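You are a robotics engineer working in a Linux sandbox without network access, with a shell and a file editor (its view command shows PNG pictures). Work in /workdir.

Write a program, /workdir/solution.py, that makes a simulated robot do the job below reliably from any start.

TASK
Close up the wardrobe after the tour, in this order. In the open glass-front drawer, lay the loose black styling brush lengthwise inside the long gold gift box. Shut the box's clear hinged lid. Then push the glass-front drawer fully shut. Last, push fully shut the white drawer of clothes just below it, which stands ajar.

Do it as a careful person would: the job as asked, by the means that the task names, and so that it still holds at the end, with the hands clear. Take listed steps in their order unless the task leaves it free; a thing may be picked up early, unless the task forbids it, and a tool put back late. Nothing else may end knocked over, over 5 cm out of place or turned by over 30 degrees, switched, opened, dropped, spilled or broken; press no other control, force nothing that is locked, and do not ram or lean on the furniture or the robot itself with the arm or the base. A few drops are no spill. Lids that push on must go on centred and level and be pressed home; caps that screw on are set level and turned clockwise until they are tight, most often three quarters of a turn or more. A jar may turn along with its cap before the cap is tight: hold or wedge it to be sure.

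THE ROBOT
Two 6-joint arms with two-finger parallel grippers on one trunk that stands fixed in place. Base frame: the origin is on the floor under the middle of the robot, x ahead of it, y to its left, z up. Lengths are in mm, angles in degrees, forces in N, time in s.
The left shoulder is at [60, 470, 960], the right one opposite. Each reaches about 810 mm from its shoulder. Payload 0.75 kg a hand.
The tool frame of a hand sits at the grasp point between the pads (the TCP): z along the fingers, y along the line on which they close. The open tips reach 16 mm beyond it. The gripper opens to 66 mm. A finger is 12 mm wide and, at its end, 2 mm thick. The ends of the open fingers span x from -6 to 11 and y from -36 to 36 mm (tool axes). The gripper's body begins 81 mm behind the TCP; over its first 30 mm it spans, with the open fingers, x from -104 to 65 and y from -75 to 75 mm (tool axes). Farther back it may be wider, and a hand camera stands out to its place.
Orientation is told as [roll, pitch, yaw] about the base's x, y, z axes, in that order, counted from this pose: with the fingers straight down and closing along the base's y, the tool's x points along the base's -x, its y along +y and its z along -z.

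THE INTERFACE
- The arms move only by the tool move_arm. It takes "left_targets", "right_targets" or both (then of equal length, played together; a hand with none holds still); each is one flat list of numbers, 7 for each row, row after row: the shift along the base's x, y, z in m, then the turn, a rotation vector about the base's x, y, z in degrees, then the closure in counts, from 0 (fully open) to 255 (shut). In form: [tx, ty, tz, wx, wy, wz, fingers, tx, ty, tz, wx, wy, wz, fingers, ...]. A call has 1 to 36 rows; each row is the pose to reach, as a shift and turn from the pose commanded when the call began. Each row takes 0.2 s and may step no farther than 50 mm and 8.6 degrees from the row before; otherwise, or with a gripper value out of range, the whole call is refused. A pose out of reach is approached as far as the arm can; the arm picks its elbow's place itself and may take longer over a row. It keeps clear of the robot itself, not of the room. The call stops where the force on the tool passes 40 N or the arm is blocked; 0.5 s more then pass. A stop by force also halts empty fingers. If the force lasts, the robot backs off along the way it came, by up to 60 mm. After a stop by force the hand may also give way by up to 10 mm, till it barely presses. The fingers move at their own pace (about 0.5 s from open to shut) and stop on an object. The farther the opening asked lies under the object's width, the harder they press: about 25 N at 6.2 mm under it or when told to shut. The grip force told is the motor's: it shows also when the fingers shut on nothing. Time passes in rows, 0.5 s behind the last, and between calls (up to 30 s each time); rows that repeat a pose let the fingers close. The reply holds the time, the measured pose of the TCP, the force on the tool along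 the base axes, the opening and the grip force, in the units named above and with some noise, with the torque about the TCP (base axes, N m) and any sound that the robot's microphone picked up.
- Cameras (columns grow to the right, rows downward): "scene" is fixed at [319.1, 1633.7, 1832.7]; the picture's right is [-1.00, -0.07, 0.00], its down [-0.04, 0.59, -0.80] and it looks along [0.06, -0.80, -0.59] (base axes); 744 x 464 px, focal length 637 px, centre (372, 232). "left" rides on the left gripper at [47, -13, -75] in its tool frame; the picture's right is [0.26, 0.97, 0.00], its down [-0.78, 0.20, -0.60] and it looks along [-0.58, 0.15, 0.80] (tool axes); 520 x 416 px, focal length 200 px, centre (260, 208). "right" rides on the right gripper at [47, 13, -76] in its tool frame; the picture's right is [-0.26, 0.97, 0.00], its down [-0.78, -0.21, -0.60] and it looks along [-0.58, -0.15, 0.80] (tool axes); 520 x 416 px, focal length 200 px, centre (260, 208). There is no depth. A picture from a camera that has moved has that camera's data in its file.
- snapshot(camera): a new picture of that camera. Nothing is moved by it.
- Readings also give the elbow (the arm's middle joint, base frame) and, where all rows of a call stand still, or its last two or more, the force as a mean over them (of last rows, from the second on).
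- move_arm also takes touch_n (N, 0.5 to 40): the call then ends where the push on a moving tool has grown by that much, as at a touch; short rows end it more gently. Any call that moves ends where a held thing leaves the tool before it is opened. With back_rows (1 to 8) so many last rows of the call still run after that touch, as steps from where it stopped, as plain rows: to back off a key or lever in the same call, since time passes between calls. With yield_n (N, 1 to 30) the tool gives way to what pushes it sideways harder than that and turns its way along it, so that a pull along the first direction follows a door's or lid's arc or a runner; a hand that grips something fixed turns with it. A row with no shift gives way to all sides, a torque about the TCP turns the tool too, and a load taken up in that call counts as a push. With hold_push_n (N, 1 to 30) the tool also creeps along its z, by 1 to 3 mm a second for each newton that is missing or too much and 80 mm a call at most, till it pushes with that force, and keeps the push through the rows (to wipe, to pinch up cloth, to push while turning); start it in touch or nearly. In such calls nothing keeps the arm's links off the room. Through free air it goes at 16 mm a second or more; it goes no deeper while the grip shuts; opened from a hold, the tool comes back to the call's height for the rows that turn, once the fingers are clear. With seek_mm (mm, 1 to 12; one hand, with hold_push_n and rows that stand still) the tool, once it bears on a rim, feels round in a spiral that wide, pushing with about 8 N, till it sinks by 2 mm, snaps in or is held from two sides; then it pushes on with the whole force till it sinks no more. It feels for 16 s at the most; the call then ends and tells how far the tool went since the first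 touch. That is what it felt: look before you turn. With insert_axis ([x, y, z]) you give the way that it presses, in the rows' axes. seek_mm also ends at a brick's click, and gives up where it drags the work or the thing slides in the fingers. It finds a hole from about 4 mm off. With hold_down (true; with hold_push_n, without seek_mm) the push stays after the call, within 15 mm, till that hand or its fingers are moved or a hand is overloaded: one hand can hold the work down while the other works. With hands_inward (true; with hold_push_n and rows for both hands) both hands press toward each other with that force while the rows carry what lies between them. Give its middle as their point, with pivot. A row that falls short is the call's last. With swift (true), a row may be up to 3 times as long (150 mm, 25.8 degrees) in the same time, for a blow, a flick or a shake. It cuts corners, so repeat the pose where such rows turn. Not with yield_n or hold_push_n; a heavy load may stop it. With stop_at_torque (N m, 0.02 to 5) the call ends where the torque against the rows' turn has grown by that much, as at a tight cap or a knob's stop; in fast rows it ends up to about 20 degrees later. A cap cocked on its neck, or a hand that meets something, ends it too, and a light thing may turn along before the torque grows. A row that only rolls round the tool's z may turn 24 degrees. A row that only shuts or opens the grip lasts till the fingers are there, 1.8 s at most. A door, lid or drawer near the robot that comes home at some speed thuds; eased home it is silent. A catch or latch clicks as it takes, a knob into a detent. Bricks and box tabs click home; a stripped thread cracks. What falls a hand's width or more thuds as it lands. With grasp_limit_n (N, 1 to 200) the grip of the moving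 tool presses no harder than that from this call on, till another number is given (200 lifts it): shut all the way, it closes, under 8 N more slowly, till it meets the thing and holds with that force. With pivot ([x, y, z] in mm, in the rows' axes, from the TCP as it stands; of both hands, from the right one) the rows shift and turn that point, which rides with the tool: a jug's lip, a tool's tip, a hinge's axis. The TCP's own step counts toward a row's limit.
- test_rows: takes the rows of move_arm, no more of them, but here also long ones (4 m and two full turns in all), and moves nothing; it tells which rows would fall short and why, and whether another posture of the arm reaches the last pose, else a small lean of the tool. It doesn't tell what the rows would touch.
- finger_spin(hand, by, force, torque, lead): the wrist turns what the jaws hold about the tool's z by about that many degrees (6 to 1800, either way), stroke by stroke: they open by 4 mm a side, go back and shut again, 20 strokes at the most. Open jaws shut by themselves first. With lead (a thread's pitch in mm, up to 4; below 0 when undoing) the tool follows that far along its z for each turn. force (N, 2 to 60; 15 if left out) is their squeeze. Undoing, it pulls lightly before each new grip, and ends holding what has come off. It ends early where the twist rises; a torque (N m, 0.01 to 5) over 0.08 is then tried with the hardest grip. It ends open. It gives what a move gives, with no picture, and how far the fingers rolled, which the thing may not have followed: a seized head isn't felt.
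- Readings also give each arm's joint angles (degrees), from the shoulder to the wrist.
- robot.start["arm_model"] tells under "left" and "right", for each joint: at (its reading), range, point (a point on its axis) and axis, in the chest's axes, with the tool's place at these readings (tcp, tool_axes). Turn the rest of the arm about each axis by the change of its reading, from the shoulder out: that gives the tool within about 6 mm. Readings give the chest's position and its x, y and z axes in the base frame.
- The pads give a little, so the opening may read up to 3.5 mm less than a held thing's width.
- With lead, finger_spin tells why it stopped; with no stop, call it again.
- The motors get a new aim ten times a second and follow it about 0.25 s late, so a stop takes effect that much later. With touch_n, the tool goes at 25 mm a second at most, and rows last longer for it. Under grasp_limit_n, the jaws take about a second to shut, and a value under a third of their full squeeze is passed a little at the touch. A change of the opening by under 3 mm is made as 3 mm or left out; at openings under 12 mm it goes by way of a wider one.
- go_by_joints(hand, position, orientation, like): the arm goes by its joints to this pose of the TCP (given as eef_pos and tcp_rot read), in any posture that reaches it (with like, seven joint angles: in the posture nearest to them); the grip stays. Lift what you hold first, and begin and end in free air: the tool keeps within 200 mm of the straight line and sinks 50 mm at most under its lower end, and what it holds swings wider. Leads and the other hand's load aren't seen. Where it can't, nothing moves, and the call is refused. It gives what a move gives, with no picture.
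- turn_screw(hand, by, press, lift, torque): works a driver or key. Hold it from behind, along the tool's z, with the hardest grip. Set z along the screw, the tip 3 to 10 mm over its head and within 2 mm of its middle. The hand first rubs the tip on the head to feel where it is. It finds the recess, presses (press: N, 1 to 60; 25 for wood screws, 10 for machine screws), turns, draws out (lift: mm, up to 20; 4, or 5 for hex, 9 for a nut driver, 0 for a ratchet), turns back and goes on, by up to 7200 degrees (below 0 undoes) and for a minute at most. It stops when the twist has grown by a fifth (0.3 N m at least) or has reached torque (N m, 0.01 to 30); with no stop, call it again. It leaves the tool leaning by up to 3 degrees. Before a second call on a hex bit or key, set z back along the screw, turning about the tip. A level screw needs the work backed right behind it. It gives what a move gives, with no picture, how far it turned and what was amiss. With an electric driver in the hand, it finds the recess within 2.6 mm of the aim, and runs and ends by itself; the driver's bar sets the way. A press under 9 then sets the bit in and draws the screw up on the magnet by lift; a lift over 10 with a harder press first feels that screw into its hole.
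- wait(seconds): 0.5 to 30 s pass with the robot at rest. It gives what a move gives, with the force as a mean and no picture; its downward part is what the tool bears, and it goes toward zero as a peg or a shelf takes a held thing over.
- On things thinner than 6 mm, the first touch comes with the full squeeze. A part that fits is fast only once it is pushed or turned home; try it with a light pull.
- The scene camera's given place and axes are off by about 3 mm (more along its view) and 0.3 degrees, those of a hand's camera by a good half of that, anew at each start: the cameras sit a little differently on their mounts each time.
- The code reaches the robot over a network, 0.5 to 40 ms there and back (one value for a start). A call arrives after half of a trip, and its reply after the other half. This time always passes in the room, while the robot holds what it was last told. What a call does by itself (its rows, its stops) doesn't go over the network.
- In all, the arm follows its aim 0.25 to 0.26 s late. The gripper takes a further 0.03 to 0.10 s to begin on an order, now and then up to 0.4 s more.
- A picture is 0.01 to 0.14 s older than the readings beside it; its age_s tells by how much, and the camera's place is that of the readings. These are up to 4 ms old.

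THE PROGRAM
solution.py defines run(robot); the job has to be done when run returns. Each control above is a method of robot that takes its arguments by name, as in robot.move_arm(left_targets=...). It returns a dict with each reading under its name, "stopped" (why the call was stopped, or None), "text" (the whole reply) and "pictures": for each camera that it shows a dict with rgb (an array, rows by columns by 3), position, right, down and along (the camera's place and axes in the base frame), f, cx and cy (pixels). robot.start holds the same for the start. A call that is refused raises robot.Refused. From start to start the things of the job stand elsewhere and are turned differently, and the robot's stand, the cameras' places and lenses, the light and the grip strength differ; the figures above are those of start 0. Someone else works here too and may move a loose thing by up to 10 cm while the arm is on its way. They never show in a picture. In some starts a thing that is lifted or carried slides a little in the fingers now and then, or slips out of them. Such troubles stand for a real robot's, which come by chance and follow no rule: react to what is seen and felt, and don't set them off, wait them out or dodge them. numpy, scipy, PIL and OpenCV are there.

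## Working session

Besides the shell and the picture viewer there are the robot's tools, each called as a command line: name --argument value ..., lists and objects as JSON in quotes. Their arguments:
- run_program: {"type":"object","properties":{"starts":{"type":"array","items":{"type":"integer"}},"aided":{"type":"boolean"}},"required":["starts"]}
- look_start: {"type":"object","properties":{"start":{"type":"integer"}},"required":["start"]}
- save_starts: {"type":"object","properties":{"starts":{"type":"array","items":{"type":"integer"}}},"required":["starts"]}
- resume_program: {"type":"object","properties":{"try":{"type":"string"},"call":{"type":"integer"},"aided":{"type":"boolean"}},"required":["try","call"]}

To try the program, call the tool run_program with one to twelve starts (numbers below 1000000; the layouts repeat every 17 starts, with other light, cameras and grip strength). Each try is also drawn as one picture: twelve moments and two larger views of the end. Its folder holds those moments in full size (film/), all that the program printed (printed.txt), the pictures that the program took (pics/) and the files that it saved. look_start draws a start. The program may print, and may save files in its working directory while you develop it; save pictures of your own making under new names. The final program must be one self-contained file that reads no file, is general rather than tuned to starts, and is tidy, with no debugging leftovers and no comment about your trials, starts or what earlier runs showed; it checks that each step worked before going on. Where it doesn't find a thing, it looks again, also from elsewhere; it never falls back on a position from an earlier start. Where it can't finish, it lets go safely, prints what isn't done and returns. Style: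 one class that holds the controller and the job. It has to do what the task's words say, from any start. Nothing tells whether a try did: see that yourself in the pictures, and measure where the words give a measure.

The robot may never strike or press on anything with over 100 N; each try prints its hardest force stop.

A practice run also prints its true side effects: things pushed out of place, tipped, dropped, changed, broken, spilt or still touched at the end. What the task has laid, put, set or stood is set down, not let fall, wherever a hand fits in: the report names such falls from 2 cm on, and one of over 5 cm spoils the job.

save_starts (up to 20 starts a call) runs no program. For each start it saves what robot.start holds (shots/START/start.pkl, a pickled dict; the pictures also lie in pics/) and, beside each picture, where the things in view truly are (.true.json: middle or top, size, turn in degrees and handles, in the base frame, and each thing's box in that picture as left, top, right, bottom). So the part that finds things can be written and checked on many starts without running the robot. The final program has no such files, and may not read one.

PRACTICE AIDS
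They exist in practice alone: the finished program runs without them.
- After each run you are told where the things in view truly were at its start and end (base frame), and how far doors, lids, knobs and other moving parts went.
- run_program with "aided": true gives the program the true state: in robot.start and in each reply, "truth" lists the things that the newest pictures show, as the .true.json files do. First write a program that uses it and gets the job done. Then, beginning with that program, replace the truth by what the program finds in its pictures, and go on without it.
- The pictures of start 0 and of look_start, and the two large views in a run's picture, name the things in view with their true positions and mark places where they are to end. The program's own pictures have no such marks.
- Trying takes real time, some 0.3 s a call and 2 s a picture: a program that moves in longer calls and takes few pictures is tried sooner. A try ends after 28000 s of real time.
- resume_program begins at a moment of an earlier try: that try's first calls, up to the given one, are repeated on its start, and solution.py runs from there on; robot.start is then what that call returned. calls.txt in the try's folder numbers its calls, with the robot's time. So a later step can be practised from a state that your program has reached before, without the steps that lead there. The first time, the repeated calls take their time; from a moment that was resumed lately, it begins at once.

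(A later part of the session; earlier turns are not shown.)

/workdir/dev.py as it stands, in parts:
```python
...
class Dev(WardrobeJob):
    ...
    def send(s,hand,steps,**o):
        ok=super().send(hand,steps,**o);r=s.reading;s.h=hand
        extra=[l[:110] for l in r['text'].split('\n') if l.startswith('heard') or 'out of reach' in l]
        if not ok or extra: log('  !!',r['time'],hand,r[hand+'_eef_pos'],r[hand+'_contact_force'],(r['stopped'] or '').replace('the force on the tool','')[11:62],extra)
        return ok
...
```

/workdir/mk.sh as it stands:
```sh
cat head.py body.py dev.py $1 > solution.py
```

run_program --starts '[1010,1011,1012,1013,1014,1015,1016,1017,1018,1019]'

```text
start 1010: the program ran to its end; ended at 151 s after 88 calls; force stops 4, the hardest at 52 N; side effects: none; picture: runs/075_start1010/film.png
truly, at the start (base frame, mm): styling brush middle [298.0, 311.0, 705.0], turned 121.0 degrees; gift box middle [336.0, -88.0, 717.0], turned -84.0 degrees; gift box lid middle [399.0, -82.0, 794.0], turned to 110.0 degrees (shut 0.0, open 130.0); glass-front drawer middle [517.0, 268.0, 709.0], slid to 360.0 (shut 0.0, open 420.0); mascara tube middle [324.0, 39.0, 694.0], turned -83.0 degrees; headphones middle [598.0, -70.0, 722.0], turned -84.0 degrees; battery case middle [490.0, 129.0, 728.0], turned -83.0 degrees; microphone case middle [496.0, 477.0, 781.0], turned -80.0 degrees
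truly, at the end (base frame, mm): styling brush middle [717.0, -43.0, 725.0], turned -86.0 degrees; gift box middle [719.0, -44.0, 717.0], turned -84.0 degrees; gift box lid middle [718.0, -45.0, 749.0], turned to -0.0 degrees (shut 0.0, open 130.0); glass-front drawer middle [874.0, 308.0, 709.0], slid to 0.0 (shut 0.0, open 420.0); sweater drawer middle [836.0, 304.0, 523.0], slid to 0.0 (shut 0.0, open 420.0); filter wallet middle [617.0, 655.0, 689.0], turned -84.0 degrees; rolled socks middle [748.0, 566.0, 905.0], turned -69.0 degrees; memory card case middle [721.0, 573.0, 708.0], turned -84.0 degrees; rolled socks middle [760.0, 456.0, 905.0], turned -62.0 degrees; power bank middle [710.0, 709.0, 728.0], turned -84.0 degrees; rolled socks middle [772.0, 347.0, 905.0], turned -55.0 degrees; striped top middle [811.0, 510.0, 595.0], its own corners (two of the hem, then the upper outer ends) [[560.0, 721.0, 583.0], [617.0, 234.0, 607.0], [1045.0, 368.0, 586.0], [1005.0, 698.0, 587.0]], the middle of its top edge [1006.0, 531.0, 586.0], 90% lying open; microphone case middle [853.0, 517.0, 781.0], turned -80.0 degrees
truly, parts that move: gift box lid turns from 0 (shut) to 130 (open) degrees: 110 at the start, -0 to 130 on the way, -0 at the end; glass-front drawer slides from 0 (shut) to 420 (open) mm: 360 at the start, -0 to 360 on the way, 0 at the end; sock drawer slides from 0 (shut) to 420 (open) mm: 0 at the start, 0 to 0 on the way, 0 at the end; sweater drawer slides from 0 (shut) to 420 (open) mm: 90 at the start, -0 to 90 on the way, 0 at the end

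start 1011: the program ran to its end; ended at 159 s after 105 calls; force stops 4, the hardest at 44 N; side effects: none; picture: runs/075_start1011/film.png
truly, at the start (base frame, mm): styling brush middle [322.0, 278.0, 705.0], turned -94.0 degrees; gift box middle [326.0, -100.0, 717.0], turned -88.0 degrees; gift box lid middle [389.0, -98.0, 794.0], turned to 110.0 degrees (shut 0.0, open 130.0); glass-front drawer middle [531.0, 243.0, 709.0], slid to 360.0 (shut 0.0, open 420.0); mascara tube middle [323.0, 27.0, 694.0], turned -87.0 degrees; headphones middle [589.0, -100.0, 722.0], turned -88.0 degrees; battery case middle [494.0, 106.0, 728.0], turned -87.0 degrees; microphone case middle [524.0, 453.0, 781.0], turned -84.0 degrees; camera middle [658.0, 148.0, 730.0], turned -78.0 degrees
truly, at the end (base frame, mm): styling brush middle [715.0, -80.0, 725.0], turned -87.0 degrees; gift box middle [717.0, -82.0, 717.0], turned -88.0 degrees; gift box lid middle [716.0, -84.0, 749.0], turned to -0.0 degrees (shut 0.0, open 130.0); glass-front drawer middle [891.0, 258.0, 709.0], slid to -0.0 (shut 0.0, open 420.0); sweater drawer middle [852.0, 257.0, 523.0], slid to 0.0 (shut 0.0, open 420.0); filter wallet middle [658.0, 622.0, 689.0], turned -88.0 degrees; power bank middle [754.0, 670.0, 728.0], turned -88.0 degrees; striped top middle [842.0, 464.0, 595.0], its own corners (two of the hem, then the upper outer ends) [[605.0, 693.0, 583.0], [629.0, 202.0, 607.0], [1065.0, 306.0, 586.0], [1049.0, 638.0, 587.0]], the middle of its top edge [1037.0, 472.0, 586.0], 90% lying open
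truly, parts that move: gift box lid turns from 0 (shut) to 130 (open) degrees: 110 at the start, -0 to 130 on the way, -0 at the end; glass-front drawer slides from 0 (shut) to 420 (open) mm: 360 at the start, -0 to 360 on the way, -0 at the end; sock drawer slides from 0 (shut) to 420 (open) mm: 0 at the start, 0 to 0 on the way, 0 at the end; sweater drawer slides from 0 (shut) to 420 (open) mm: 90 at the start, -0 to 90 on the way, 0 at the end

start 1012: the program ran to its end; ended at 184 s after 109 calls; force stops 4, the hardest at 48 N; side effects: none; picture: runs/075_start1012/film.png
truly, at the start (base frame, mm): styling brush middle [302.0, 313.0, 705.0], turned 112.0 degrees; gift box middle [330.0, -66.0, 717.0], turned -84.0 degrees; gift box lid middle [393.0, -61.0, 794.0], turned to 110.0 degrees (shut 0.0, open 130.0); glass-front drawer middle [512.0, 289.0, 709.0], slid to 360.0 (shut 0.0, open 420.0); mascara tube middle [319.0, 61.0, 694.0], turned -83.0 degrees; microphone case middle [493.0, 498.0, 781.0], turned -80.0 degrees; rolled belt middle [688.0, 177.0, 899.0], turned -84.0 degrees; battery case middle [485.0, 150.0, 728.0], turned -83.0 degrees; headphones middle [592.0, -50.0, 722.0], turned -84.0 degrees
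truly, at the end (base frame, mm): styling brush middle [723.0, -23.0, 725.0], turned -84.0 degrees; gift box middle [718.0, -25.0, 717.0], turned -83.0 degrees; gift box lid middle [718.0, -27.0, 749.0], turned to -0.0 degrees (shut 0.0, open 130.0); glass-front drawer middle [870.0, 327.0, 709.0], slid to 0.0 (shut 0.0, open 420.0); sweater drawer middle [832.0, 323.0, 523.0], slid to 0.0 (shut 0.0, open 420.0); filter wallet middle [615.0, 675.0, 689.0], turned -84.0 degrees; rolled socks middle [745.0, 586.0, 905.0], turned -69.0 degrees; rolled socks middle [757.0, 476.0, 905.0], turned -62.0 degrees; memory card case middle [719.0, 593.0, 708.0], turned -84.0 degrees; rolled socks middle [733.0, 695.0, 905.0], turned -76.0 degrees; rolled socks middle [768.0, 367.0, 905.0], turned -55.0 degrees; power bank middle [708.0, 729.0, 728.0], turned -84.0 degrees; rolled belt middle [688.0, 177.0, 899.0], turned -84.0 degrees; striped top middle [808.0, 529.0, 595.0], its own corners (two of the hem, then the upper outer ends) [[558.0, 742.0, 583.0], [613.0, 254.0, 607.0], [1041.0, 386.0, 586.0], [1004.0, 717.0, 587.0]], the middle of its top edge [1003.0, 550.0, 586.0], 90% lying open; microphone case middle [850.0, 537.0, 781.0], turned -80.0 degrees; sock drawer middle [832.0, 323.0, 912.0], slid to 0.0 (shut 0.0, open 420.0)
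truly, parts that move: gift box lid turns from 0 (shut) to 130 (open) degrees: 110 at the start, -0 to 110.3 on the way, -0 at the end; glass-front drawer slides from 0 (shut) to 420 (open) mm: 360 at the start, -0 to 360 on the way, 0 at the end; sock drawer slides from 0 (shut) to 420 (open) mm: 0 at the start, 0 to 0 on the way, 0 at the end; sweater drawer slides from 0 (shut) to 420 (open) mm: 90 at the start, -0 to 90 on the way, 0 at the end

start 1013: the program ran to its end; ended at 159 s after 99 calls; force stops 4, the hardest at 40 N; side effects: none; picture: runs/075_start1013/film.png
truly, at the start (base frame, mm): styling brush middle [340.0, 281.0, 705.0], turned -112.0 degrees; gift box middle [317.0, -89.0, 717.0], turned -87.0 degrees; gift box lid middle [381.0, -87.0, 794.0], turned to 110.0 degrees (shut 0.0, open 130.0); glass-front drawer middle [519.0, 255.0, 709.0], slid to 360.0 (shut 0.0, open 420.0); mascara tube middle [313.0, 38.0, 694.0], turned -86.0 degrees; headphones middle [580.0, -87.0, 722.0], turned -87.0 degrees; battery case middle [484.0, 118.0, 728.0], turned -86.0 degrees; microphone case middle [511.0, 465.0, 781.0], turned -83.0 degrees; memory card case middle [383.0, 528.0, 708.0], turned -87.0 degrees; camera middle [647.0, 161.0, 730.0], turned -77.0 degrees; ring light case middle [581.0, 473.0, 723.0], turned -87.0 degrees
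truly, at the end (base frame, mm): styling brush middle [702.0, -69.0, 725.0], turned 95.0 degrees; gift box middle [705.0, -68.0, 717.0], turned -87.0 degrees; gift box lid middle [704.0, -70.0, 749.0], turned to -0.0 degrees (shut 0.0, open 130.0); glass-front drawer middle [879.0, 274.0, 709.0], slid to 0.0 (shut 0.0, open 420.0); sweater drawer middle [841.0, 272.0, 523.0], slid to 0.0 (shut 0.0, open 420.0); filter wallet middle [644.0, 635.0, 689.0], turned -87.0 degrees; power bank middle [739.0, 684.0, 728.0], turned -87.0 degrees; microphone case middle [871.0, 484.0, 781.0], turned -83.0 degrees; striped top middle [829.0, 479.0, 595.0], its own corners (two of the hem, then the upper outer ends) [[590.0, 706.0, 583.0], [618.0, 215.0, 607.0], [1053.0, 323.0, 586.0], [1034.0, 655.0, 586.0]], the middle of its top edge [1024.0, 488.0, 586.0], 90% lying open
truly, parts that move: gift box lid turns from 0 (shut) to 130 (open) degrees: 110 at the start, -0 to 130 on the way, -0 at the end; glass-front drawer slides from 0 (shut) to 420 (open) mm: 360 at the start, -0 to 360 on the way, 0 at the end; sock drawer slides from 0 (shut) to 420 (open) mm: 0 at the start, 0 to 0 on the way, 0 at the end; sweater drawer slides from 0 (shut) to 420 (open) mm: 90 at the start, -0 to 90 on the way, 0 at the end

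start 1014: the program ran to its end; ended at 297 s after 205 calls; force stops 4, the hardest at 42 N; side effects: none; picture: runs/075_start1014/film.png
truly, at the start (base frame, mm): styling brush middle [367.0, 297.0, 705.0], turned 92.0 degrees; gift box middle [391.0, -131.0, 717.0], turned -84.0 degrees; gift box lid middle [455.0, -125.0, 793.0], turned to 111.2 degrees (shut 0.0, open 130.0); glass-front drawer middle [537.0, 228.0, 709.0], slid to 360.0 (shut 0.0, open 420.0); sweater drawer middle [767.0, 256.0, 523.0], slid to 90.0 (shut 0.0, open 420.0); mascara tube middle [346.0, -2.0, 694.0], turned -82.0 degrees; headphones middle [620.0, -109.0, 722.0], turned -83.0 degrees; battery case middle [511.0, 89.0, 728.0], turned -82.0 degrees; rolled socks middle [683.0, 296.0, 905.0], turned -82.0 degrees; rolled belt middle [714.0, 118.0, 899.0], turned -83.0 degrees
truly, at the end (base frame, mm): styling brush middle [735.0, -92.0, 722.0], turned -88.0 degrees; gift box middle [738.0, -88.0, 717.0], turned -85.0 degrees; gift box lid middle [738.0, -89.0, 749.0], turned to -0.0 degrees (shut 0.0, open 130.0); glass-front drawer middle [894.0, 271.0, 709.0], slid to 0.0 (shut 0.0, open 420.0); sweater drawer middle [856.0, 267.0, 523.0], slid to 0.0 (shut 0.0, open 420.0); rolled socks middle [656.0, 514.0, 905.0], turned -96.0 degrees; rolled socks middle [643.0, 624.0, 905.0], turned -103.0 degrees; rolled socks middle [669.0, 405.0, 905.0], turned -89.0 degrees; filter wallet middle [635.0, 616.0, 689.0], turned -83.0 degrees; rolled socks middle [683.0, 296.0, 905.0], turned -82.0 degrees; memory card case middle [739.0, 535.0, 708.0], turned -83.0 degrees; power bank middle [727.0, 671.0, 728.0], turned -83.0 degrees; striped top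 middle [830.0, 472.0, 595.0], its own corners (two of the hem, then the upper outer ends) [[577.0, 683.0, 583.0], [638.0, 195.0, 607.0], [1064.0, 332.0, 586.0], [1022.0, 662.0, 586.0]], the middle of its top edge [1024.0, 495.0, 586.0], 90% lying open; microphone case middle [872.0, 480.0, 781.0], turned -79.0 degrees
truly, parts that move: gift box lid turns from 0 (shut) to 130 (open) degrees: 111.2 at the start, -0 to 130 on the way, -0 at the end; glass-front drawer slides from 0 (shut) to 420 (open) mm: 360 at the start, -0 to 360.3 on the way, 0 at the end; sweater drawer slides from 0 (shut) to 420 (open) mm: 90 at the start, -0 to 90 on the way, 0 at the end; sock drawer slides from 0 (shut) to 420 (open) mm: 0 at the start, 0 to 0 on the way, 0 at the end

start 1015: the program ran to its end; ended at 339 s after 246 calls; force stops 6, the hardest at 56 N; side effects: none; picture: runs/075_start1015/film.png
truly, at the start (base frame, mm): styling brush middle [356.0, 277.0, 705.0], turned 105.0 degrees; gift box middle [325.0, -131.0, 717.0], turned -88.0 degrees; gift box lid middle [389.0, -129.0, 794.0], turned to 110.0 degrees (shut 0.0, open 130.0); glass-front drawer middle [531.0, 212.0, 709.0], slid to 360.0 (shut 0.0, open 420.0); battery case middle [494.0, 75.0, 728.0], turned -87.0 degrees; microphone case middle [525.0, 421.0, 781.0], turned -84.0 degrees; mascara tube middle [322.0, -3.0, 694.0], turned -87.0 degrees; memory card case middle [397.0, 486.0, 708.0], turned -88.0 degrees; camera middle [658.0, 117.0, 730.0], turned -78.0 degrees; ring light case middle [595.0, 429.0, 723.0], turned -88.0 degrees; headphones middle [588.0, -131.0, 722.0], turned -88.0 degrees; rolled socks middle [792.0, 273.0, 905.0], turned -59.0 degrees
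truly, at the end (base frame, mm): styling brush middle [713.0, -113.0, 725.0], turned -90.0 degrees; gift box middle [707.0, -115.0, 717.0], turned -89.0 degrees; gift box lid middle [707.0, -117.0, 749.0], turned to -0.0 degrees (shut 0.0, open 130.0); glass-front drawer middle [891.0, 227.0, 709.0], slid to 0.0 (shut 0.0, open 420.0); sweater drawer middle [852.0, 225.0, 523.0], slid to 0.0 (shut 0.0, open 420.0); filter wallet middle [659.0, 590.0, 689.0], turned -88.0 degrees; rolled socks middle [783.0, 492.0, 905.0], turned -73.0 degrees; memory card case middle [757.0, 501.0, 708.0], turned -88.0 degrees; rolled socks middle [787.0, 383.0, 905.0], turned -66.0 degrees; power bank middle [755.0, 638.0, 728.0], turned -88.0 degrees; rolled socks middle [792.0, 273.0, 905.0], turned -59.0 degrees; striped top middle [842.0, 432.0, 595.0], its own corners (two of the hem, then the upper outer ends) [[606.0, 661.0, 583.0], [629.0, 171.0, 607.0], [1065.0, 274.0, 586.0], [1049.0, 606.0, 587.0]], the middle of its top edge [1038.0, 440.0, 586.0], 90% lying open; microphone case middle [885.0, 437.0, 781.0], turned -84.0 degrees
truly, parts that move: gift box lid turns from 0 (shut) to 130 (open) degrees: 110 at the start, -0 to 130 on the way, -0 at the end; glass-front drawer slides from 0 (shut) to 420 (open) mm: 360 at the start, -0 to 360.2 on the way, 0 at the end; sock drawer slides from 0 (shut) to 420 (open) mm: 0 at the start, 0 to 0 on the way, 0 at the end; sweater drawer slides from 0 (shut) to 420 (open) mm: 90 at the start, -0 to 90 on the way, 0 at the end

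start 1016: the program ran to its end; ended at 171 s after 130 calls; force stops 18, the hardest at 42 N; side effects: none; picture: runs/075_start1016/film.png
truly, at the start (base frame, mm): styling brush middle [354.0, 492.0, 705.0], turned 125.0 degrees; gift box middle [313.0, 78.0, 717.0], turned -92.0 degrees; gift box lid middle [376.0, 74.0, 794.0], turned to 110.0 degrees (shut 0.0, open 130.0); glass-front drawer middle [545.0, 403.0, 709.0], slid to 360.0 (shut 0.0, open 420.0); mascara tube middle [320.0, 205.0, 694.0], turned -91.0 degrees; headphones middle [575.0, 56.0, 722.0], turned -92.0 degrees; battery case middle [498.0, 269.0, 728.0], turned -91.0 degrees
truly, at the end (base frame, mm): styling brush middle [699.0, 63.0, 725.0], turned 91.0 degrees; gift box middle [697.0, 62.0, 717.0], turned -90.0 degrees; gift box lid middle [696.0, 61.0, 749.0], turned to -0.0 degrees (shut 0.0, open 130.0); glass-front drawer middle [905.0, 389.0, 709.0], slid to 0.0 (shut 0.0, open 420.0); sweater drawer middle [866.0, 391.0, 523.0], slid to 0.0 (shut 0.0, open 420.0); rolled socks middle [809.0, 443.0, 905.0], turned -63.0 degrees; mascara tube middle [680.0, 192.0, 694.0], turned -91.0 degrees; rolled socks middle [814.0, 553.0, 905.0], turned -70.0 degrees; rolled belt middle [833.0, 262.0, 899.0], turned -82.0 degrees; sock drawer middle [866.0, 391.0, 912.0], slid to 0.0 (shut 0.0, open 420.0); memory card case middle [793.0, 674.0, 708.0], turned -92.0 degrees; battery case middle [857.0, 256.0, 728.0], turned -91.0 degrees; filter wallet middle [702.0, 770.0, 689.0], turned -92.0 degrees
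truly, parts that move: gift box lid turns from 0 (shut) to 130 (open) degrees: 110 at the start, -0 to 130 on the way, -0 at the end; glass-front drawer slides from 0 (shut) to 420 (open) mm: 360 at the start, -0 to 360 on the way, 0 at the end; sock drawer slides from 0 (shut) to 420 (open) mm: 0 at the start, 0 to 0 on the way, 0 at the end; sweater drawer slides from 0 (shut) to 420 (open) mm: 0 at the start, 0 to 0 on the way, 0 at the end

start 1017: the program ran to its end; ended at 180 s after 167 calls; force stops 0; side effects: none; picture: runs/075_start1017/film.png
truly, at the start (base frame, mm): styling brush middle [337.0, 179.0, 705.0], turned -102.0 degrees; gift box middle [288.0, -149.0, 717.0], turned -89.0 degrees; gift box lid middle [351.0, -150.0, 794.0], turned to 110.0 degrees (shut 0.0, open 130.0); glass-front drawer middle [504.0, 187.0, 709.0], slid to 360.0 (shut 0.0, open 420.0); battery case middle [463.0, 51.0, 728.0], turned -88.0 degrees; mascara tube middle [289.0, -21.0, 694.0], turned -88.0 degrees; microphone case middle [505.0, 397.0, 781.0], turned -85.0 degrees; headphones middle [550.0, -158.0, 722.0], turned -89.0 degrees; camera middle [628.0, 88.0, 730.0], turned -79.0 degrees; memory card case middle [379.0, 465.0, 708.0], turned -89.0 degrees
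truly, at the end (base frame, mm): styling brush middle [320.0, -146.0, 725.0], turned -89.0 degrees; gift box middle [317.0, -148.0, 717.0], turned -90.0 degrees; gift box lid middle [316.0, -150.0, 749.0], turned to -0.0 degrees (shut 0.0, open 130.0); glass-front drawer middle [504.0, 187.0, 709.0], slid to 360.0 (shut 0.0, open 420.0); sweater drawer middle [736.0, 189.0, 523.0], slid to 90.0 (shut 0.0, open 420.0); mascara tube middle [289.0, -21.0, 694.0], turned -88.0 degrees; battery case middle [463.0, 51.0, 728.0], turned -88.0 degrees; microphone case middle [505.0, 397.0, 781.0], turned -85.0 degrees; filter wallet middle [284.0, 558.0, 689.0], turned -89.0 degrees
truly, parts that move: gift box lid turns from 0 (shut) to 130 (open) degrees: 110 at the start, -0 to 130 on the way, -0 at the end; glass-front drawer slides from 0 (shut) to 420 (open) mm: 360 at the start, 360 to 360 on the way, 360 at the end; sweater drawer slides from 0 (shut) to 420 (open) mm: 90 at the start, 90 to 90 on the way, 90 at the end
Stopped: the glass-front drawer did not move in. Not done: shutting the glass-front drawer, shutting the white drawer.

start 1018: the program ran to its end; ended at 141 s after 92 calls; force stops 4, the hardest at 41 N; side effects: none; picture: runs/075_start1018/film.png
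truly, at the start (base frame, mm): styling brush middle [324.0, 340.0, 705.0], turned -87.0 degrees; gift box middle [341.0, -52.0, 717.0], turned -85.0 degrees; gift box lid middle [405.0, -48.0, 794.0], turned to 110.0 degrees (shut 0.0, open 130.0); glass-front drawer middle [529.0, 300.0, 709.0], slid to 360.0 (shut 0.0, open 420.0); sweater drawer middle [760.0, 322.0, 523.0], slid to 90.0 (shut 0.0, open 420.0); mascara tube middle [332.0, 75.0, 694.0], turned -84.0 degrees; headphones middle [604.0, -39.0, 722.0], turned -85.0 degrees; battery case middle [499.0, 162.0, 728.0], turned -84.0 degrees; rolled socks middle [677.0, 364.0, 905.0], turned -84.0 degrees; rolled socks middle [666.0, 474.0, 905.0], turned -91.0 degrees; microphone case middle [512.0, 510.0, 781.0], turned -81.0 degrees; rolled belt middle [703.0, 186.0, 899.0], turned -85.0 degrees; rolled socks middle [656.0, 583.0, 905.0], turned -98.0 degrees
truly, at the end (base frame, mm): styling brush middle [725.0, -16.0, 725.0], turned -87.0 degrees; gift box middle [720.0, -18.0, 717.0], turned -87.0 degrees; gift box lid middle [719.0, -19.0, 749.0], turned to -0.0 degrees (shut 0.0, open 130.0); glass-front drawer middle [887.0, 334.0, 709.0], slid to 0.0 (shut 0.0, open 420.0); sweater drawer middle [849.0, 330.0, 523.0], slid to 0.0 (shut 0.0, open 420.0); rolled socks middle [666.0, 474.0, 905.0], turned -91.0 degrees; rolled socks middle [656.0, 583.0, 905.0], turned -98.0 degrees; rolled socks middle [677.0, 364.0, 905.0], turned -84.0 degrees; rolled socks middle [646.0, 693.0, 905.0], turned -105.0 degrees; filter wallet middle [637.0, 685.0, 689.0], turned -85.0 degrees; memory card case middle [739.0, 601.0, 708.0], turned -85.0 degrees; rolled socks middle [659.0, 292.0, 604.0],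 turned -82.0 degrees; rolled belt middle [703.0, 186.0, 899.0], turned -85.0 degrees; power bank middle [731.0, 738.0, 728.0], turned -85.0 degrees; striped top middle [828.0, 537.0, 595.0], its own corners (two of the hem, then the upper outer ends) [[581.0, 754.0, 583.0], [629.0, 264.0, 607.0], [1059.0, 390.0, 586.0], [1026.0, 721.0, 587.0]], the middle of its top edge [1023.0, 554.0, 586.0], 90% lying open; microphone case middle [870.0, 543.0, 781.0], turned -81.0 degrees
truly, parts that move: gift box lid turns from 0 (shut) to 130 (open) degrees: 110 at the start, -0 to 130 on the way, -0 at the end; glass-front drawer slides from 0 (shut) to 420 (open) mm: 360 at the start, -0 to 360 on the way, 0 at the end; sweater drawer slides from 0 (shut) to 420 (open) mm: 90 at the start, -0 to 90 on the way, 0 at the end; sock drawer slides from 0 (shut) to 420 (open) mm: 0 at the start, 0 to 0 on the way, 0 at the end; loungewear drawer slides from 0 (shut) to 420 (open) mm: 0 at the start, 0 to 0 on the way, 0 at the end

start 1019: the program ran to its end; ended at 205 s after 146 calls; force stops 34, the hardest at 40 N; side effects: none; picture: runs/075_start1019/film.png
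truly, at the start (base frame, mm): styling brush middle [367.0, 327.0, 705.0], turned -108.0 degrees; gift box middle [373.0, -63.0, 717.0], turned -84.0 degrees; gift box lid middle [436.0, -58.0, 794.0], turned to 110.0 degrees (shut 0.0, open 130.0); glass-front drawer middle [558.0, 291.0, 709.0], slid to 360.0 (shut 0.0, open 420.0); mascara tube middle [363.0, 64.0, 694.0], turned -83.0 degrees; rolled socks middle [705.0, 356.0, 905.0], turned -83.0 degrees; microphone case middle [539.0, 500.0, 781.0], turned -80.0 degrees; headphones middle [635.0, -48.0, 722.0], turned -84.0 degrees; rolled socks middle [694.0, 466.0, 905.0], turned -90.0 degrees; battery case middle [530.0, 153.0, 728.0], turned -83.0 degrees; rolled belt middle [733.0, 178.0, 899.0], turned -84.0 degrees; rolled socks middle [683.0, 575.0, 905.0], turned -97.0 degrees; memory card case middle [408.0, 557.0, 708.0], turned -84.0 degrees; ring light case middle [608.0, 512.0, 723.0], turned -84.0 degrees
truly, at the end (base frame, mm): styling brush middle [736.0, -19.0, 725.0], turned -94.0 degrees; gift box middle [737.0, -19.0, 717.0], turned -92.0 degrees; gift box lid middle [736.0, -20.0, 749.0], turned to -0.0 degrees (shut 0.0, open 130.0); glass-front drawer middle [908.0, 327.0, 709.0], slid to 8.1 (shut 0.0, open 420.0); sweater drawer middle [878.0, 324.0, 523.0], slid to 0.0 (shut 0.0, open 420.0); rolled socks middle [683.0, 575.0, 905.0], turned -97.0 degrees; rolled socks middle [694.0, 466.0, 905.0], turned -90.0 degrees; rolled socks middle [705.0, 356.0, 905.0], turned -83.0 degrees; filter wallet middle [655.0, 676.0, 689.0], turned -84.0 degrees; memory card case middle [758.0, 593.0, 708.0], turned -84.0 degrees; power bank middle [748.0, 730.0, 728.0], turned -84.0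 degrees; rolled belt middle [733.0, 178.0, 899.0], turned -84.0 degrees; microphone case middle [889.0, 536.0, 781.0], turned -80.0 degrees; striped top middle [855.0, 530.0, 595.0], its own corners (two of the hem, then the upper outer ends) [[606.0, 745.0, 583.0], [658.0, 256.0, 607.0], [1087.0, 386.0, 586.0], [1052.0, 716.0, 587.0]], the middle of its top edge [1050.0, 549.0, 586.0], 90% lying open
truly, parts that move: gift box lid turns from 0 (shut) to 130 (open) degrees: 110 at the start, -0 to 130 on the way, -0 at the end; glass-front drawer slides from 0 (shut) to 420 (open) mm: 360 at the start, 8.1 to 360.2 on the way, 8.1 at the end; sock drawer slides from 0 (shut) to 420 (open) mm: 0 at the start, 0 to 0 on the way, 0 at the end; sweater drawer slides from 0 (shut) to 420 (open) mm: 0 at the start, 0 to 0 on the way, 0 at the end
```

```bash
cd /workdir && ls runs/075_start1017 runs/075_start1017/pics | tr '\n' ' ' | cut -c1-1200; echo; tail -75 runs/075_start1017/calls.txt | awk '{printf "%s:%s%s ",$1,$2,($4=="snapshot"?"S":"")}'; echo; echo; tail -62 runs/075_start1019/calls.txt | awk '{printf "%s:%s%s ",$1,$2,($4=="snapshot"?"S":($4=="move_arm"?"":"J"))}'
```

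```text
runs/075_start1017: calls.txt film film.png pics printed.txt solution.py  runs/075_start1017/pics: 000_left.json 000_left.png 000_right.json 000_right.png 000_scene.json 000_scene.png 001_scene.json 001_scene.png 005_left.json 005_left.png 010_right.json 010_right.png 012_right.json 012_right.png 018_right.json 018_right.png 027_left.json 027_left.png 029_left.json 029_left.png 033_left.json 033_left.png 037_left.json 037_left.png 040_left.json 040_left.png 044_left.json 044_left.png 047_left.json 047_left.png 053_left.json 053_left.png 056_left.json 056_left.png 059_left.json 059_left.png 062_left.json 062_left.png 066_left.json 066_left.png 069_left.json 069_left.png 074_left.json 074_left.png 076_left.json 076_left.png 079_left.json 079_left.png 090_left.json 090_left.png 097_right.json 097_right.png 109_left.json 109_left.png 123_left.json 123_left.png 138_left.json 138_left.png 152_left.json 152_left.png 166_left.json 166_left.png 180_left.json 180_left.png 

93:123.6 94:124.3 95:125.0 96:125.7 97:126.5 98:127.2 99:127.9 100:128.6 101:129.4 102:130.5 103:131.2 104:131.2S 105:132.0 106:133.5 107:134.2 108:134.9 109:135.7 110:136.4 111:137.1 112:137.8 113:138.6 114:139.3 115:140.4 116:141.1 117:141.1S 118:141.9 119:143.2 120:143.9 121:144.7 122:145.4 123:146.1 124:146.8 125:147.6 126:148.3 127:149.0 128:150.1 129:150.8 130:150.9S 131:151.6 132:153.1 133:153.9 134:154.6 135:155.3 136:156.0 137:156.8 138:157.5 139:158.2 140:158.9 141:160.3 142:161.0 143:161.0S 144:161.8 145:163.1 146:163.9 147:164.6 148:165.4 149:166.1 150:166.8 151:167.5 152:168.2 153:169.0 154:170.1 155:170.8 156:170.8S 157:171.6 158:172.9 159:173.6 160:174.4 161:175.1 162:175.8 163:176.5 164:177.3 165:178.0 166:178.7 167:180.0 

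85:116.1 86:118.0 87:119.9 88:121.2 89:124.7 90:126.8 91:127.6 92:127.6S 93:128.3 94:129.8 95:131.6 96:132.8 97:133.8 98:135.1 99:136.3 100:137.5 101:138.7 102:139.9 103:141.0 104:142.2 105:143.4 106:144.6 107:145.8 108:147.0 109:148.3 110:149.4 111:150.5 112:151.6 113:152.8 114:154.0 115:155.2 116:156.3 117:157.6 118:158.9 119:160.4 120:161.1 121:162.2 122:162.9 123:163.0S 124:164.2 125:166.7J 126:168.6 127:169.3 128:171.1 129:174.4 130:176.3 131:178.0 132:179.5 133:181.0 134:182.5 135:184.0 136:185.6 137:187.0 138:188.2 139:189.2 140:191.8 141:193.7 142:195.4 143:199.4 144:201.3 145:202.5 146:205.4 
```

View /workdir/runs/075_start1017/film.png

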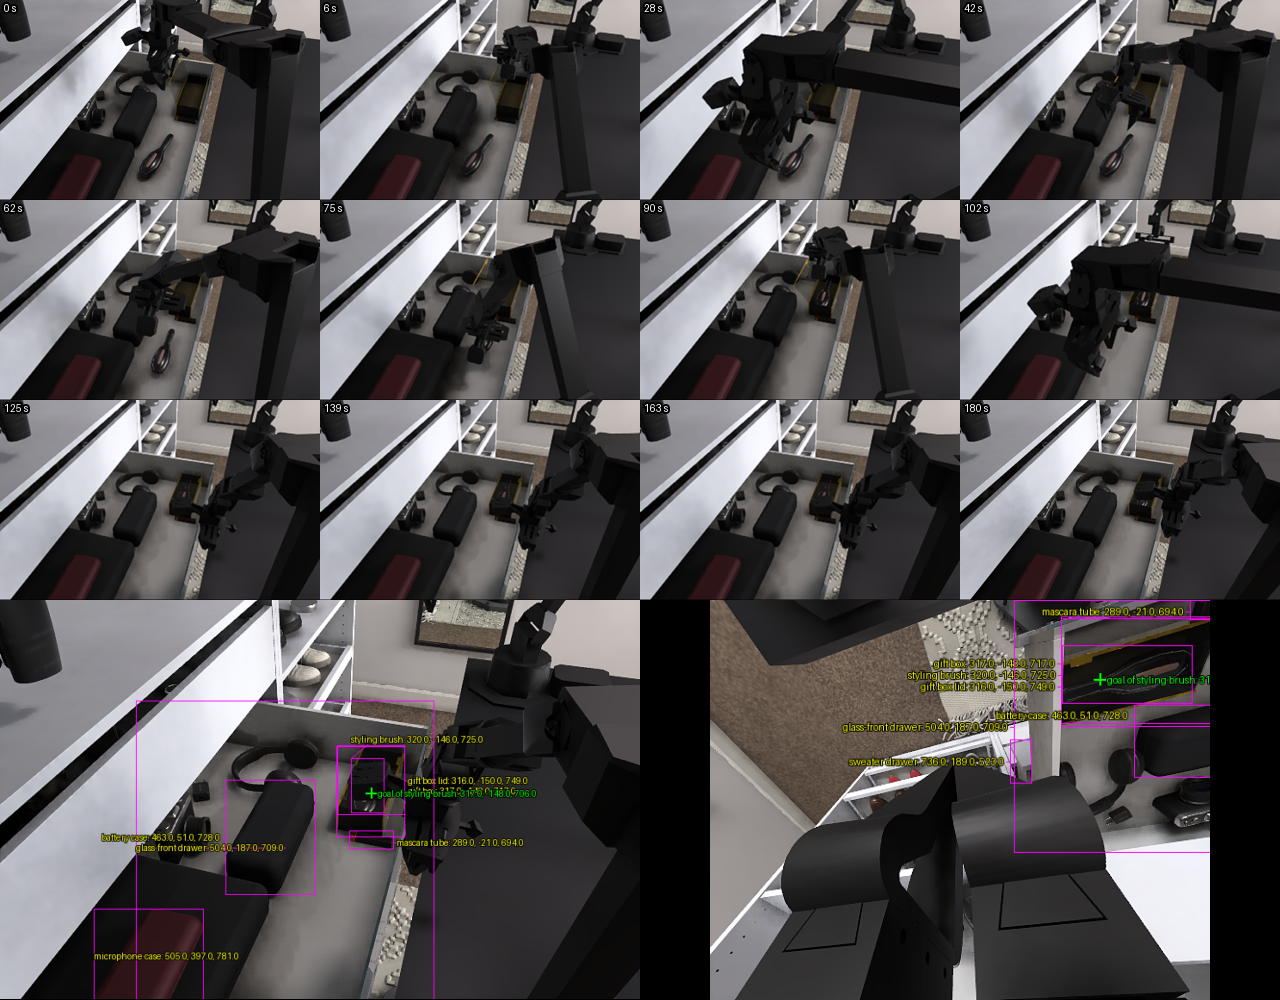

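```bash
cd /workdir && sed -i 's/extra=\[l\[:110\]/extra=[l[:170]/' dev.py && sh mk.sh
```

```text
(no output)
```

run_program --starts '[1017,1019]' --aided true

```text
start 1017: the program ran to its end; ended at 181 s after 178 calls; force stops 0; side effects: none; picture: runs/076_start1017/film.png
truly, at the start (base frame, mm): styling brush middle [337.0, 179.0, 705.0], turned -102.0 degrees; gift box middle [288.0, -149.0, 717.0], turned -89.0 degrees; gift box lid middle [351.0, -150.0, 794.0], turned to 110.0 degrees (shut 0.0, open 130.0); glass-front drawer middle [504.0, 187.0, 709.0], slid to 360.0 (shut 0.0, open 420.0); battery case middle [463.0, 51.0, 728.0], turned -88.0 degrees; mascara tube middle [289.0, -21.0, 694.0], turned -88.0 degrees; microphone case middle [505.0, 397.0, 781.0], turned -85.0 degrees; headphones middle [550.0, -158.0, 722.0], turned -89.0 degrees; camera middle [628.0, 88.0, 730.0], turned -79.0 degrees; memory card case middle [379.0, 465.0, 708.0], turned -89.0 degrees
truly, at the end (base frame, mm): styling brush middle [322.0, -146.0, 725.0], turned -89.0 degrees; gift box middle [317.0, -147.0, 717.0], turned -90.0 degrees; gift box lid middle [316.0, -149.0, 749.0], turned to -0.0 degrees (shut 0.0, open 130.0); glass-front drawer middle [504.0, 187.0, 709.0], slid to 360.0 (shut 0.0, open 420.0); sweater drawer middle [736.0, 189.0, 523.0], slid to 90.0 (shut 0.0, open 420.0); mascara tube middle [289.0, -21.0, 694.0], turned -88.0 degrees; battery case middle [463.0, 51.0, 728.0], turned -88.0 degrees; microphone case middle [505.0, 397.0, 781.0], turned -85.0 degrees; filter wallet middle [284.0, 558.0, 689.0], turned -89.0 degrees
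truly, parts that move: gift box lid turns from 0 (shut) to 130 (open) degrees: 110 at the start, -0 to 130 on the way, -0 at the end; glass-front drawer slides from 0 (shut) to 420 (open) mm: 360 at the start, 360 to 360 on the way, 360 at the end; sweater drawer slides from 0 (shut) to 420 (open) mm: 90 at the start, 90 to 90 on the way, 90 at the end
Stopped: the glass-front drawer did not move in. Not done: shutting the glass-front drawer, shutting the white drawer.

start 1019: the program ran to its end; ended at 217 s after 206 calls; force stops 36, the hardest at 40 N; side effects: none; picture: runs/076_start1019/film.png
truly, at the start (base frame, mm): styling brush middle [367.0, 327.0, 705.0], turned -108.0 degrees; gift box middle [373.0, -63.0, 717.0], turned -84.0 degrees; gift box lid middle [436.0, -58.0, 794.0], turned to 110.0 degrees (shut 0.0, open 130.0); glass-front drawer middle [558.0, 291.0, 709.0], slid to 360.0 (shut 0.0, open 420.0); mascara tube middle [363.0, 64.0, 694.0], turned -83.0 degrees; rolled socks middle [705.0, 356.0, 905.0], turned -83.0 degrees; microphone case middle [539.0, 500.0, 781.0], turned -80.0 degrees; headphones middle [635.0, -48.0, 722.0], turned -84.0 degrees; rolled socks middle [694.0, 466.0, 905.0], turned -90.0 degrees; battery case middle [530.0, 153.0, 728.0], turned -83.0 degrees; rolled belt middle [733.0, 178.0, 899.0], turned -84.0 degrees; rolled socks middle [683.0, 575.0, 905.0], turned -97.0 degrees; memory card case middle [408.0, 557.0, 708.0], turned -84.0 degrees; ring light case middle [608.0, 512.0, 723.0], turned -84.0 degrees
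truly, at the end (base frame, mm): styling brush middle [743.0, -17.0, 725.0], turned -91.0 degrees; gift box middle [741.0, -17.0, 717.0], turned -92.0 degrees; gift box lid middle [740.0, -18.0, 749.0], turned to -0.0 degrees (shut 0.0, open 130.0); glass-front drawer middle [907.0, 327.0, 709.0], slid to 9.6 (shut 0.0, open 420.0); sweater drawer middle [878.0, 324.0, 523.0], slid to 0.0 (shut 0.0, open 420.0); rolled socks middle [683.0, 575.0, 905.0], turned -97.0 degrees; rolled socks middle [694.0, 466.0, 905.0], turned -90.0 degrees; rolled socks middle [705.0, 356.0, 905.0], turned -83.0 degrees; filter wallet middle [653.0, 676.0, 689.0], turned -84.0 degrees; memory card case middle [756.0, 593.0, 708.0], turned -84.0 degrees; power bank middle [746.0, 730.0, 728.0], turned -84.0 degrees; rolled belt middle [733.0, 178.0, 899.0], turned -84.0 degrees; microphone case middle [888.0, 536.0, 781.0], turned -80.0 degrees; striped top middle [855.0, 530.0, 595.0], its own corners (two of the hem, then the upper outer ends) [[606.0, 744.0, 583.0], [658.0, 256.0, 607.0], [1087.0, 386.0, 586.0], [1051.0, 716.0, 586.0]], the middle of its top edge [1050.0, 549.0, 586.0], 90% lying open
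truly, parts that move: gift box lid turns from 0 (shut) to 130 (open) degrees: 110 at the start, -0 to 130 on the way, -0 at the end; glass-front drawer slides from 0 (shut) to 420 (open) mm: 360 at the start, 9.6 to 360 on the way, 9.6 at the end; sock drawer slides from 0 (shut) to 420 (open) mm: 0 at the start, 0 to 0 on the way, 0 at the end; sweater drawer slides from 0 (shut) to 420 (open) mm: 90 at the start, -0 to 90 on the way, 0 at the end; loungewear drawer slides from 0 (shut) to 420 (open) mm: 0 at the start, 0 to 0 on the way, 0 at the end
```

```bash
cd /workdir && sed -n '/GLASS/,$p' runs/076_start1017/log.txt | head -12 | cut -c1-260 | sed -n '1,3p;10,12p'; grep GLASS runs/076_start1017/log.txt; echo; sed -n '/GLASS/,$p' runs/076_start1019/log.txt | sed 's/, / /g; s/ w 0[.0-9]* / /' | (head -8; echo ...;) | cut -c1-150; tail -32 runs/076_start1019/log.txt | sed 's/, / /g; s/ w 0[.0-9]* / /' | cut -c1-150
```

```text
GLASS [-4.9, 33.0, 1.0] 0.078 tip [-26.0, 34.0, 864.0] now 360.0
  !! 124.1 left [187.7, 212.1, 844.4] [0.9, -2.2, 6.7]  ["left hand out of reach, approached as far as the arm can: row 4 (row 4: the arm would meet the robot's body; short by 6.0 mm and 0.0 degrees)"]
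  !! 124.8 left [187.6, 212.1, 842.5] [0.9, -3.3, 6.4]  ["left hand out of reach, approached as far as the arm can: row 1 (row 1: the arm would meet the robot's body; short by 5.0 mm and 0.0 degrees)"]
  !! 129.9 left [187.3, 212.3, 841.8] [1.2, -2.8, 7.4]  ["left hand out of reach, approached as far as the arm can: row 1 (row 1: the arm would meet the robot's body; short by 6.0 mm and 0.0 degrees)"]
GLASS [-4.3, 31.3, 1.0] 0.078 tip [-24.0, 32.0, 867.0] now 360.0
  !! 133.9 left [186.9, 210.2, 844.6] [1.5, -1.8, 7.5]  ["left hand out of reach, approached as far as the arm can: row 4 (row 4: the arm would meet the robot's body; short by 6.0 mm and 0.0 degrees)"]
GLASS [-4.9, 33.0, 1.0] 0.078 tip [-26.0, 34.0, 864.0] now 360.0
GLASS [-4.3, 31.3, 1.0] 0.078 tip [-24.0, 32.0, 867.0] now 360.0
GLASS [-4.2, 31.0, 1.0] 0.077 tip [-25.0, 32.0, 865.0] now 360.0
GLASS [-4.1, 30.2, 1.0] 0.079 tip [-24.0, 31.0, 867.0] now 360.0
GLASS [-4.4, 34.3, 1.0] 0.077 tip [-23.0, 35.0, 866.0] now 360.0
GLASS [-4.8, 32.7, 1.0] 0.077 tip [-26.0, 34.0, 864.0] now 360.0

GLASS [1.8 -23.0 -1.0] 0.057 tip [-25.0 -24.0 864.0] now 354.3
  > push 139.1 [-0.7 -22.4 829.1] F [-31.9 17.3 12.1] q [9 -12 40] glass 353.1 low None
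  !! 140.0 left [280.1 231.2 828.2] [7.1 -8.2 -0.9] row 2 (left hand):  passed its limit at 40 N (the r []
  > push 140.0 [3.1 -22.8 828.2] F [7.1 -8.2 -0.9] q [9 -12 40] glass 344.3 low None
  !! 141.2 left [287.0 233.9 825.6] [8.6 -9.2 -1.4] row 4 (left hand):  passed its limit at 40 N (the r []
  > push 141.2 [10.3 -20.8 825.6] F [8.6 -9.2 -1.4] q [11 -10 41] glass 335.8 low None
  !! 142.4 left [294.8 233.9 824.7] [7.9 -7.9 -0.7] row 4 (left hand):  passed its limit at 40 N (the r []
  > push 142.4 [18.0 -21.6 824.7] F [7.9 -7.9 -0.7] q [12 -9 42] glass 329.9 low None
...
  !! 168.2 left [436.0 242.8 814.8] [8.6 -6.3 -1.9] row 6 (left hand):  passed its limit at 40 N (the r []
  > push 168.2 [159.4 -27.6 814.8] F [8.6 -6.3 -1.9] q [27 -6 49] glass 185.7 low None
  > push 169.4 [167.5 -27.0 819.3] F [-31.6 5.5 -7.5] q [27 -7 49] glass 181.7 low None
GLASS [173.3 -21.9 -1.0] 0.048 tip [143.0 -23.0 865.0] now 181.5
  > push 179.2 [164.4 236.7 807.7] F [-26.7 -1.8 -4.0] q [29 0 -69] glass 181.5 low None
  > push 182.5 [309.2 236.0 802.4] F [-34.5 -3.8 15.8] q [35 -1 -45] glass 37.2 low 90.0
  !! 183.9 left [565.7 521.2 802.2] [7.4 0.6 -0.4] row 5 (left hand):  passed its limit at 40 N (the r []
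  > push 183.9 [317.5 235.8 802.2] F [7.4 0.6 -0.4] q [36 -1 -44] glass 28.1 low 90.0
  !! 185.4 left [567.7 521.4 798.1] [3.7 -0.2 0.9] row 5 (left hand):  passed its limit at 40 N (the r []
  > push 185.4 [319.5 235.8 798.1] F [3.7 -0.2 0.9] q [36 -1 -43] glass 26.5 low 90.0
  !! 186.9 left [570.2 521.8 794.9] [5.6 0.4 1.3] row 5 (left hand):  passed its limit at 40 N (the r []
  > push 186.9 [322.0 235.9 794.9] F [5.6 0.4 1.3] q [36 -1 -41] glass 24.0 low 90.0
  !! 188.6 left [572.3 522.1 791.2] [5.5 0.2 0.4] row 6 (left hand):  passed its limit at 40 N (the r []
  > push 188.6 [324.1 236.0 791.2] F [5.5 0.2 0.4] q [37 -1 -40] glass 22.0 low 90.0
  !! 190.1 left [574.1 522.3 788.6] [4.4 -0.8 1.0] row 5 (left hand):  passed its limit at 40 N (the r []
  > push 190.1 [326.0 236.0 788.6] F [4.4 -0.8 1.0] q [37 -1 -39] glass 20.0 low 90.0
  !! 191.6 left [576.0 522.3 785.3] [6.5 -0.4 -1.1] row 5 (left hand):  passed its limit at 40 N (the r []
  > push 191.6 [327.8 235.8 785.3] F [6.5 -0.4 -1.1] q [38 -1 -38] glass 18.2 low 90.0
  !! 193.3 left [580.0 522.8 781.9] [8.4 0.4 -1.0] row 7 (left hand):  passed its limit at 40 N (the r []
  > push 193.3 [331.9 235.9 781.9] F [8.4 0.4 -1.0] q [38 0 -36] glass 14.1 low 90.0
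  !! 195.1 left [582.0 523.4 778.8] [4.6 -0.4 0.4] row 6 (left hand):  passed its limit at 40 N (the r []
  > push 195.1 [333.9 236.2 778.8] F [4.6 -0.4 0.4] q [39 0 -35] glass 12.3 low 90.0
  !! 196.7 left [583.7 523.1 776.6] [2.6 -0.2 0.7] row 6 (left hand):  passed its limit at 40 N (the r []
  > push 196.7 [335.6 235.8 776.6] F [2.6 -0.2 0.7] q [39 0 -34] glass 10.5 low 90.0
  !! 198.4 left [584.9 523.7 775.3] [1.4 0.0 0.8] row 6 (left hand):  passed its limit at 40 N (the r []
  > push 198.4 [336.8 236.2 775.3] F [1.4 0.0 0.8] q [39 0 -34] glass 9.6 low 90.0
  > push 205.1 [255.6 237.8 612.1] F [-12.5 -0.7 -0.5] q [65 0 -54] glass 9.6 low 89.9
  > push 206.9 [311.9 237.0 610.3] F [-14.6 -1.7 13.3] q [66 0 -44] glass 9.6 low 33.4
  !! 211.0 left [593.2 525.6 600.4] [6.9 1.0 -4.4] row 19 (left hand):  passed its limit at 40 N (the  ['heard: thud']
  > push 211.0 [345.3 237.3 600.4] F [6.9 1.0 -4.4] q [68 0 -36] glass 9.6 low -0.0
  !! 212.9 left [593.4 525.8 592.1] [4.4 0.8 -1.8] row 7 (left hand):  passed its limit at 40 N (the r []
  > push 212.9 [345.5 237.4 592.1] F [4.4 0.8 -1.8] q [69 0 -34] glass 9.6 low -0.0
```

```bash
cd /workdir && for r in runs/074*; do echo $r $(sed -n '/GLASS/,$p' $r/log.txt | grep -A1 'limit at' | grep -v '^--' | paste - - | tail -5 | sed -E 's/.*row ([0-9]+) .*limit at ([0-9]+) N.*push [0-9.]+ \[([-0-9.]+), [-0-9.]+, ([0-9]+).*glass ([-0-9.]+) low.*/r\1 \2N u\3 z\4 g\5 |/'); done | cut -c10-
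```

```text
start319 r3 40N u156.7 z821 g186.5 | r14 42N u340.3 z800 g-0.0 | r5 40N u340.4 z794 g-0.0 | r18 40N u341.2 z601 g0.0 | r7 40N u341.7 z593 g0.0 |
start320 r17 45N u343.4 z798 g-0.0 | r5 40N u344.1 z796 g-0.0 | r18 40N u345.1 z603 g-0.0 | r7 40N u345.5 z594 g-0.0 |
start321 r17 46N u342.5 z798 g-0.0 | r4 40N u344.6 z799 g-0.0 | r4 40N u344.6 z796 g-0.0 | r18 40N u344.6 z599 g0.0 | r6 40N u344.9 z593 g0.0 |
start322 r2 40N u312.2 z801 g27.3 | r16 40N u340.0 z799 g-0.0 | r4 40N u340.1 z797 g-0.0 | r17 40N u339.7 z605 g-0.0 | r7 40N u339.7 z597 g-0.0 |
start323 r3 40N u8.3 z825 g334.6 | r16 40N u345.7 z802 g-0.0 | r4 40N u345.8 z799 g-0.0 | r18 40N u346.1 z615 g-0.0 | r6 40N u346.2 z608 g-0.0 |
start324 r18 40N u345.1 z798 g-0.0 | r5 40N u346.5 z797 g-0.0 | r18 40N u345.3 z603 g0.0 | r7 40N u345.5 z594 g0.0 |
start325 r20 53N u349.4 z796 g-0.0 | r5 40N u349.4 z794 g-0.0 | r20 40N u348.8 z599 g0.0 | r8 40N u349.0 z590 g0.0 |
start326 r19 42N u348.6 z798 g-0.0 | r5 40N u350.1 z796 g-0.0 | r22 40N u350.5 z600 g0.0 | r9 40N u351.1 z589 g0.0 |
start327 r17 40N u343.7 z796 g-0.0 | r5 40N u344.9 z794 g-0.0 | r18 40N u345.4 z611 g0.0 | r7 40N u346.2 z601 g0.0 |
start328 r12 40N u332.6 z799 g-0.0 | r5 40N u333.7 z797 g-0.0 | r16 40N u335.4 z599 g0.0 | r8 40N u336.1 z588 g0.0 |
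start329 r2 40N u-4.3 z826 g340.6 | r12 40N u334.6 z803 g-0.0 | r4 40N u334.5 z799 g-0.0 | r14 40N u334.5 z603 g0.0 | r7 40N u334.7 z595 g0.0 |
start330 r14 57N u338.9 z798 g-0.0 | r5 40N u338.8 z798 g-0.0 | r17 40N u340.1 z603 g-0.0 | r8 40N u340.5 z593 g-0.0 |
```

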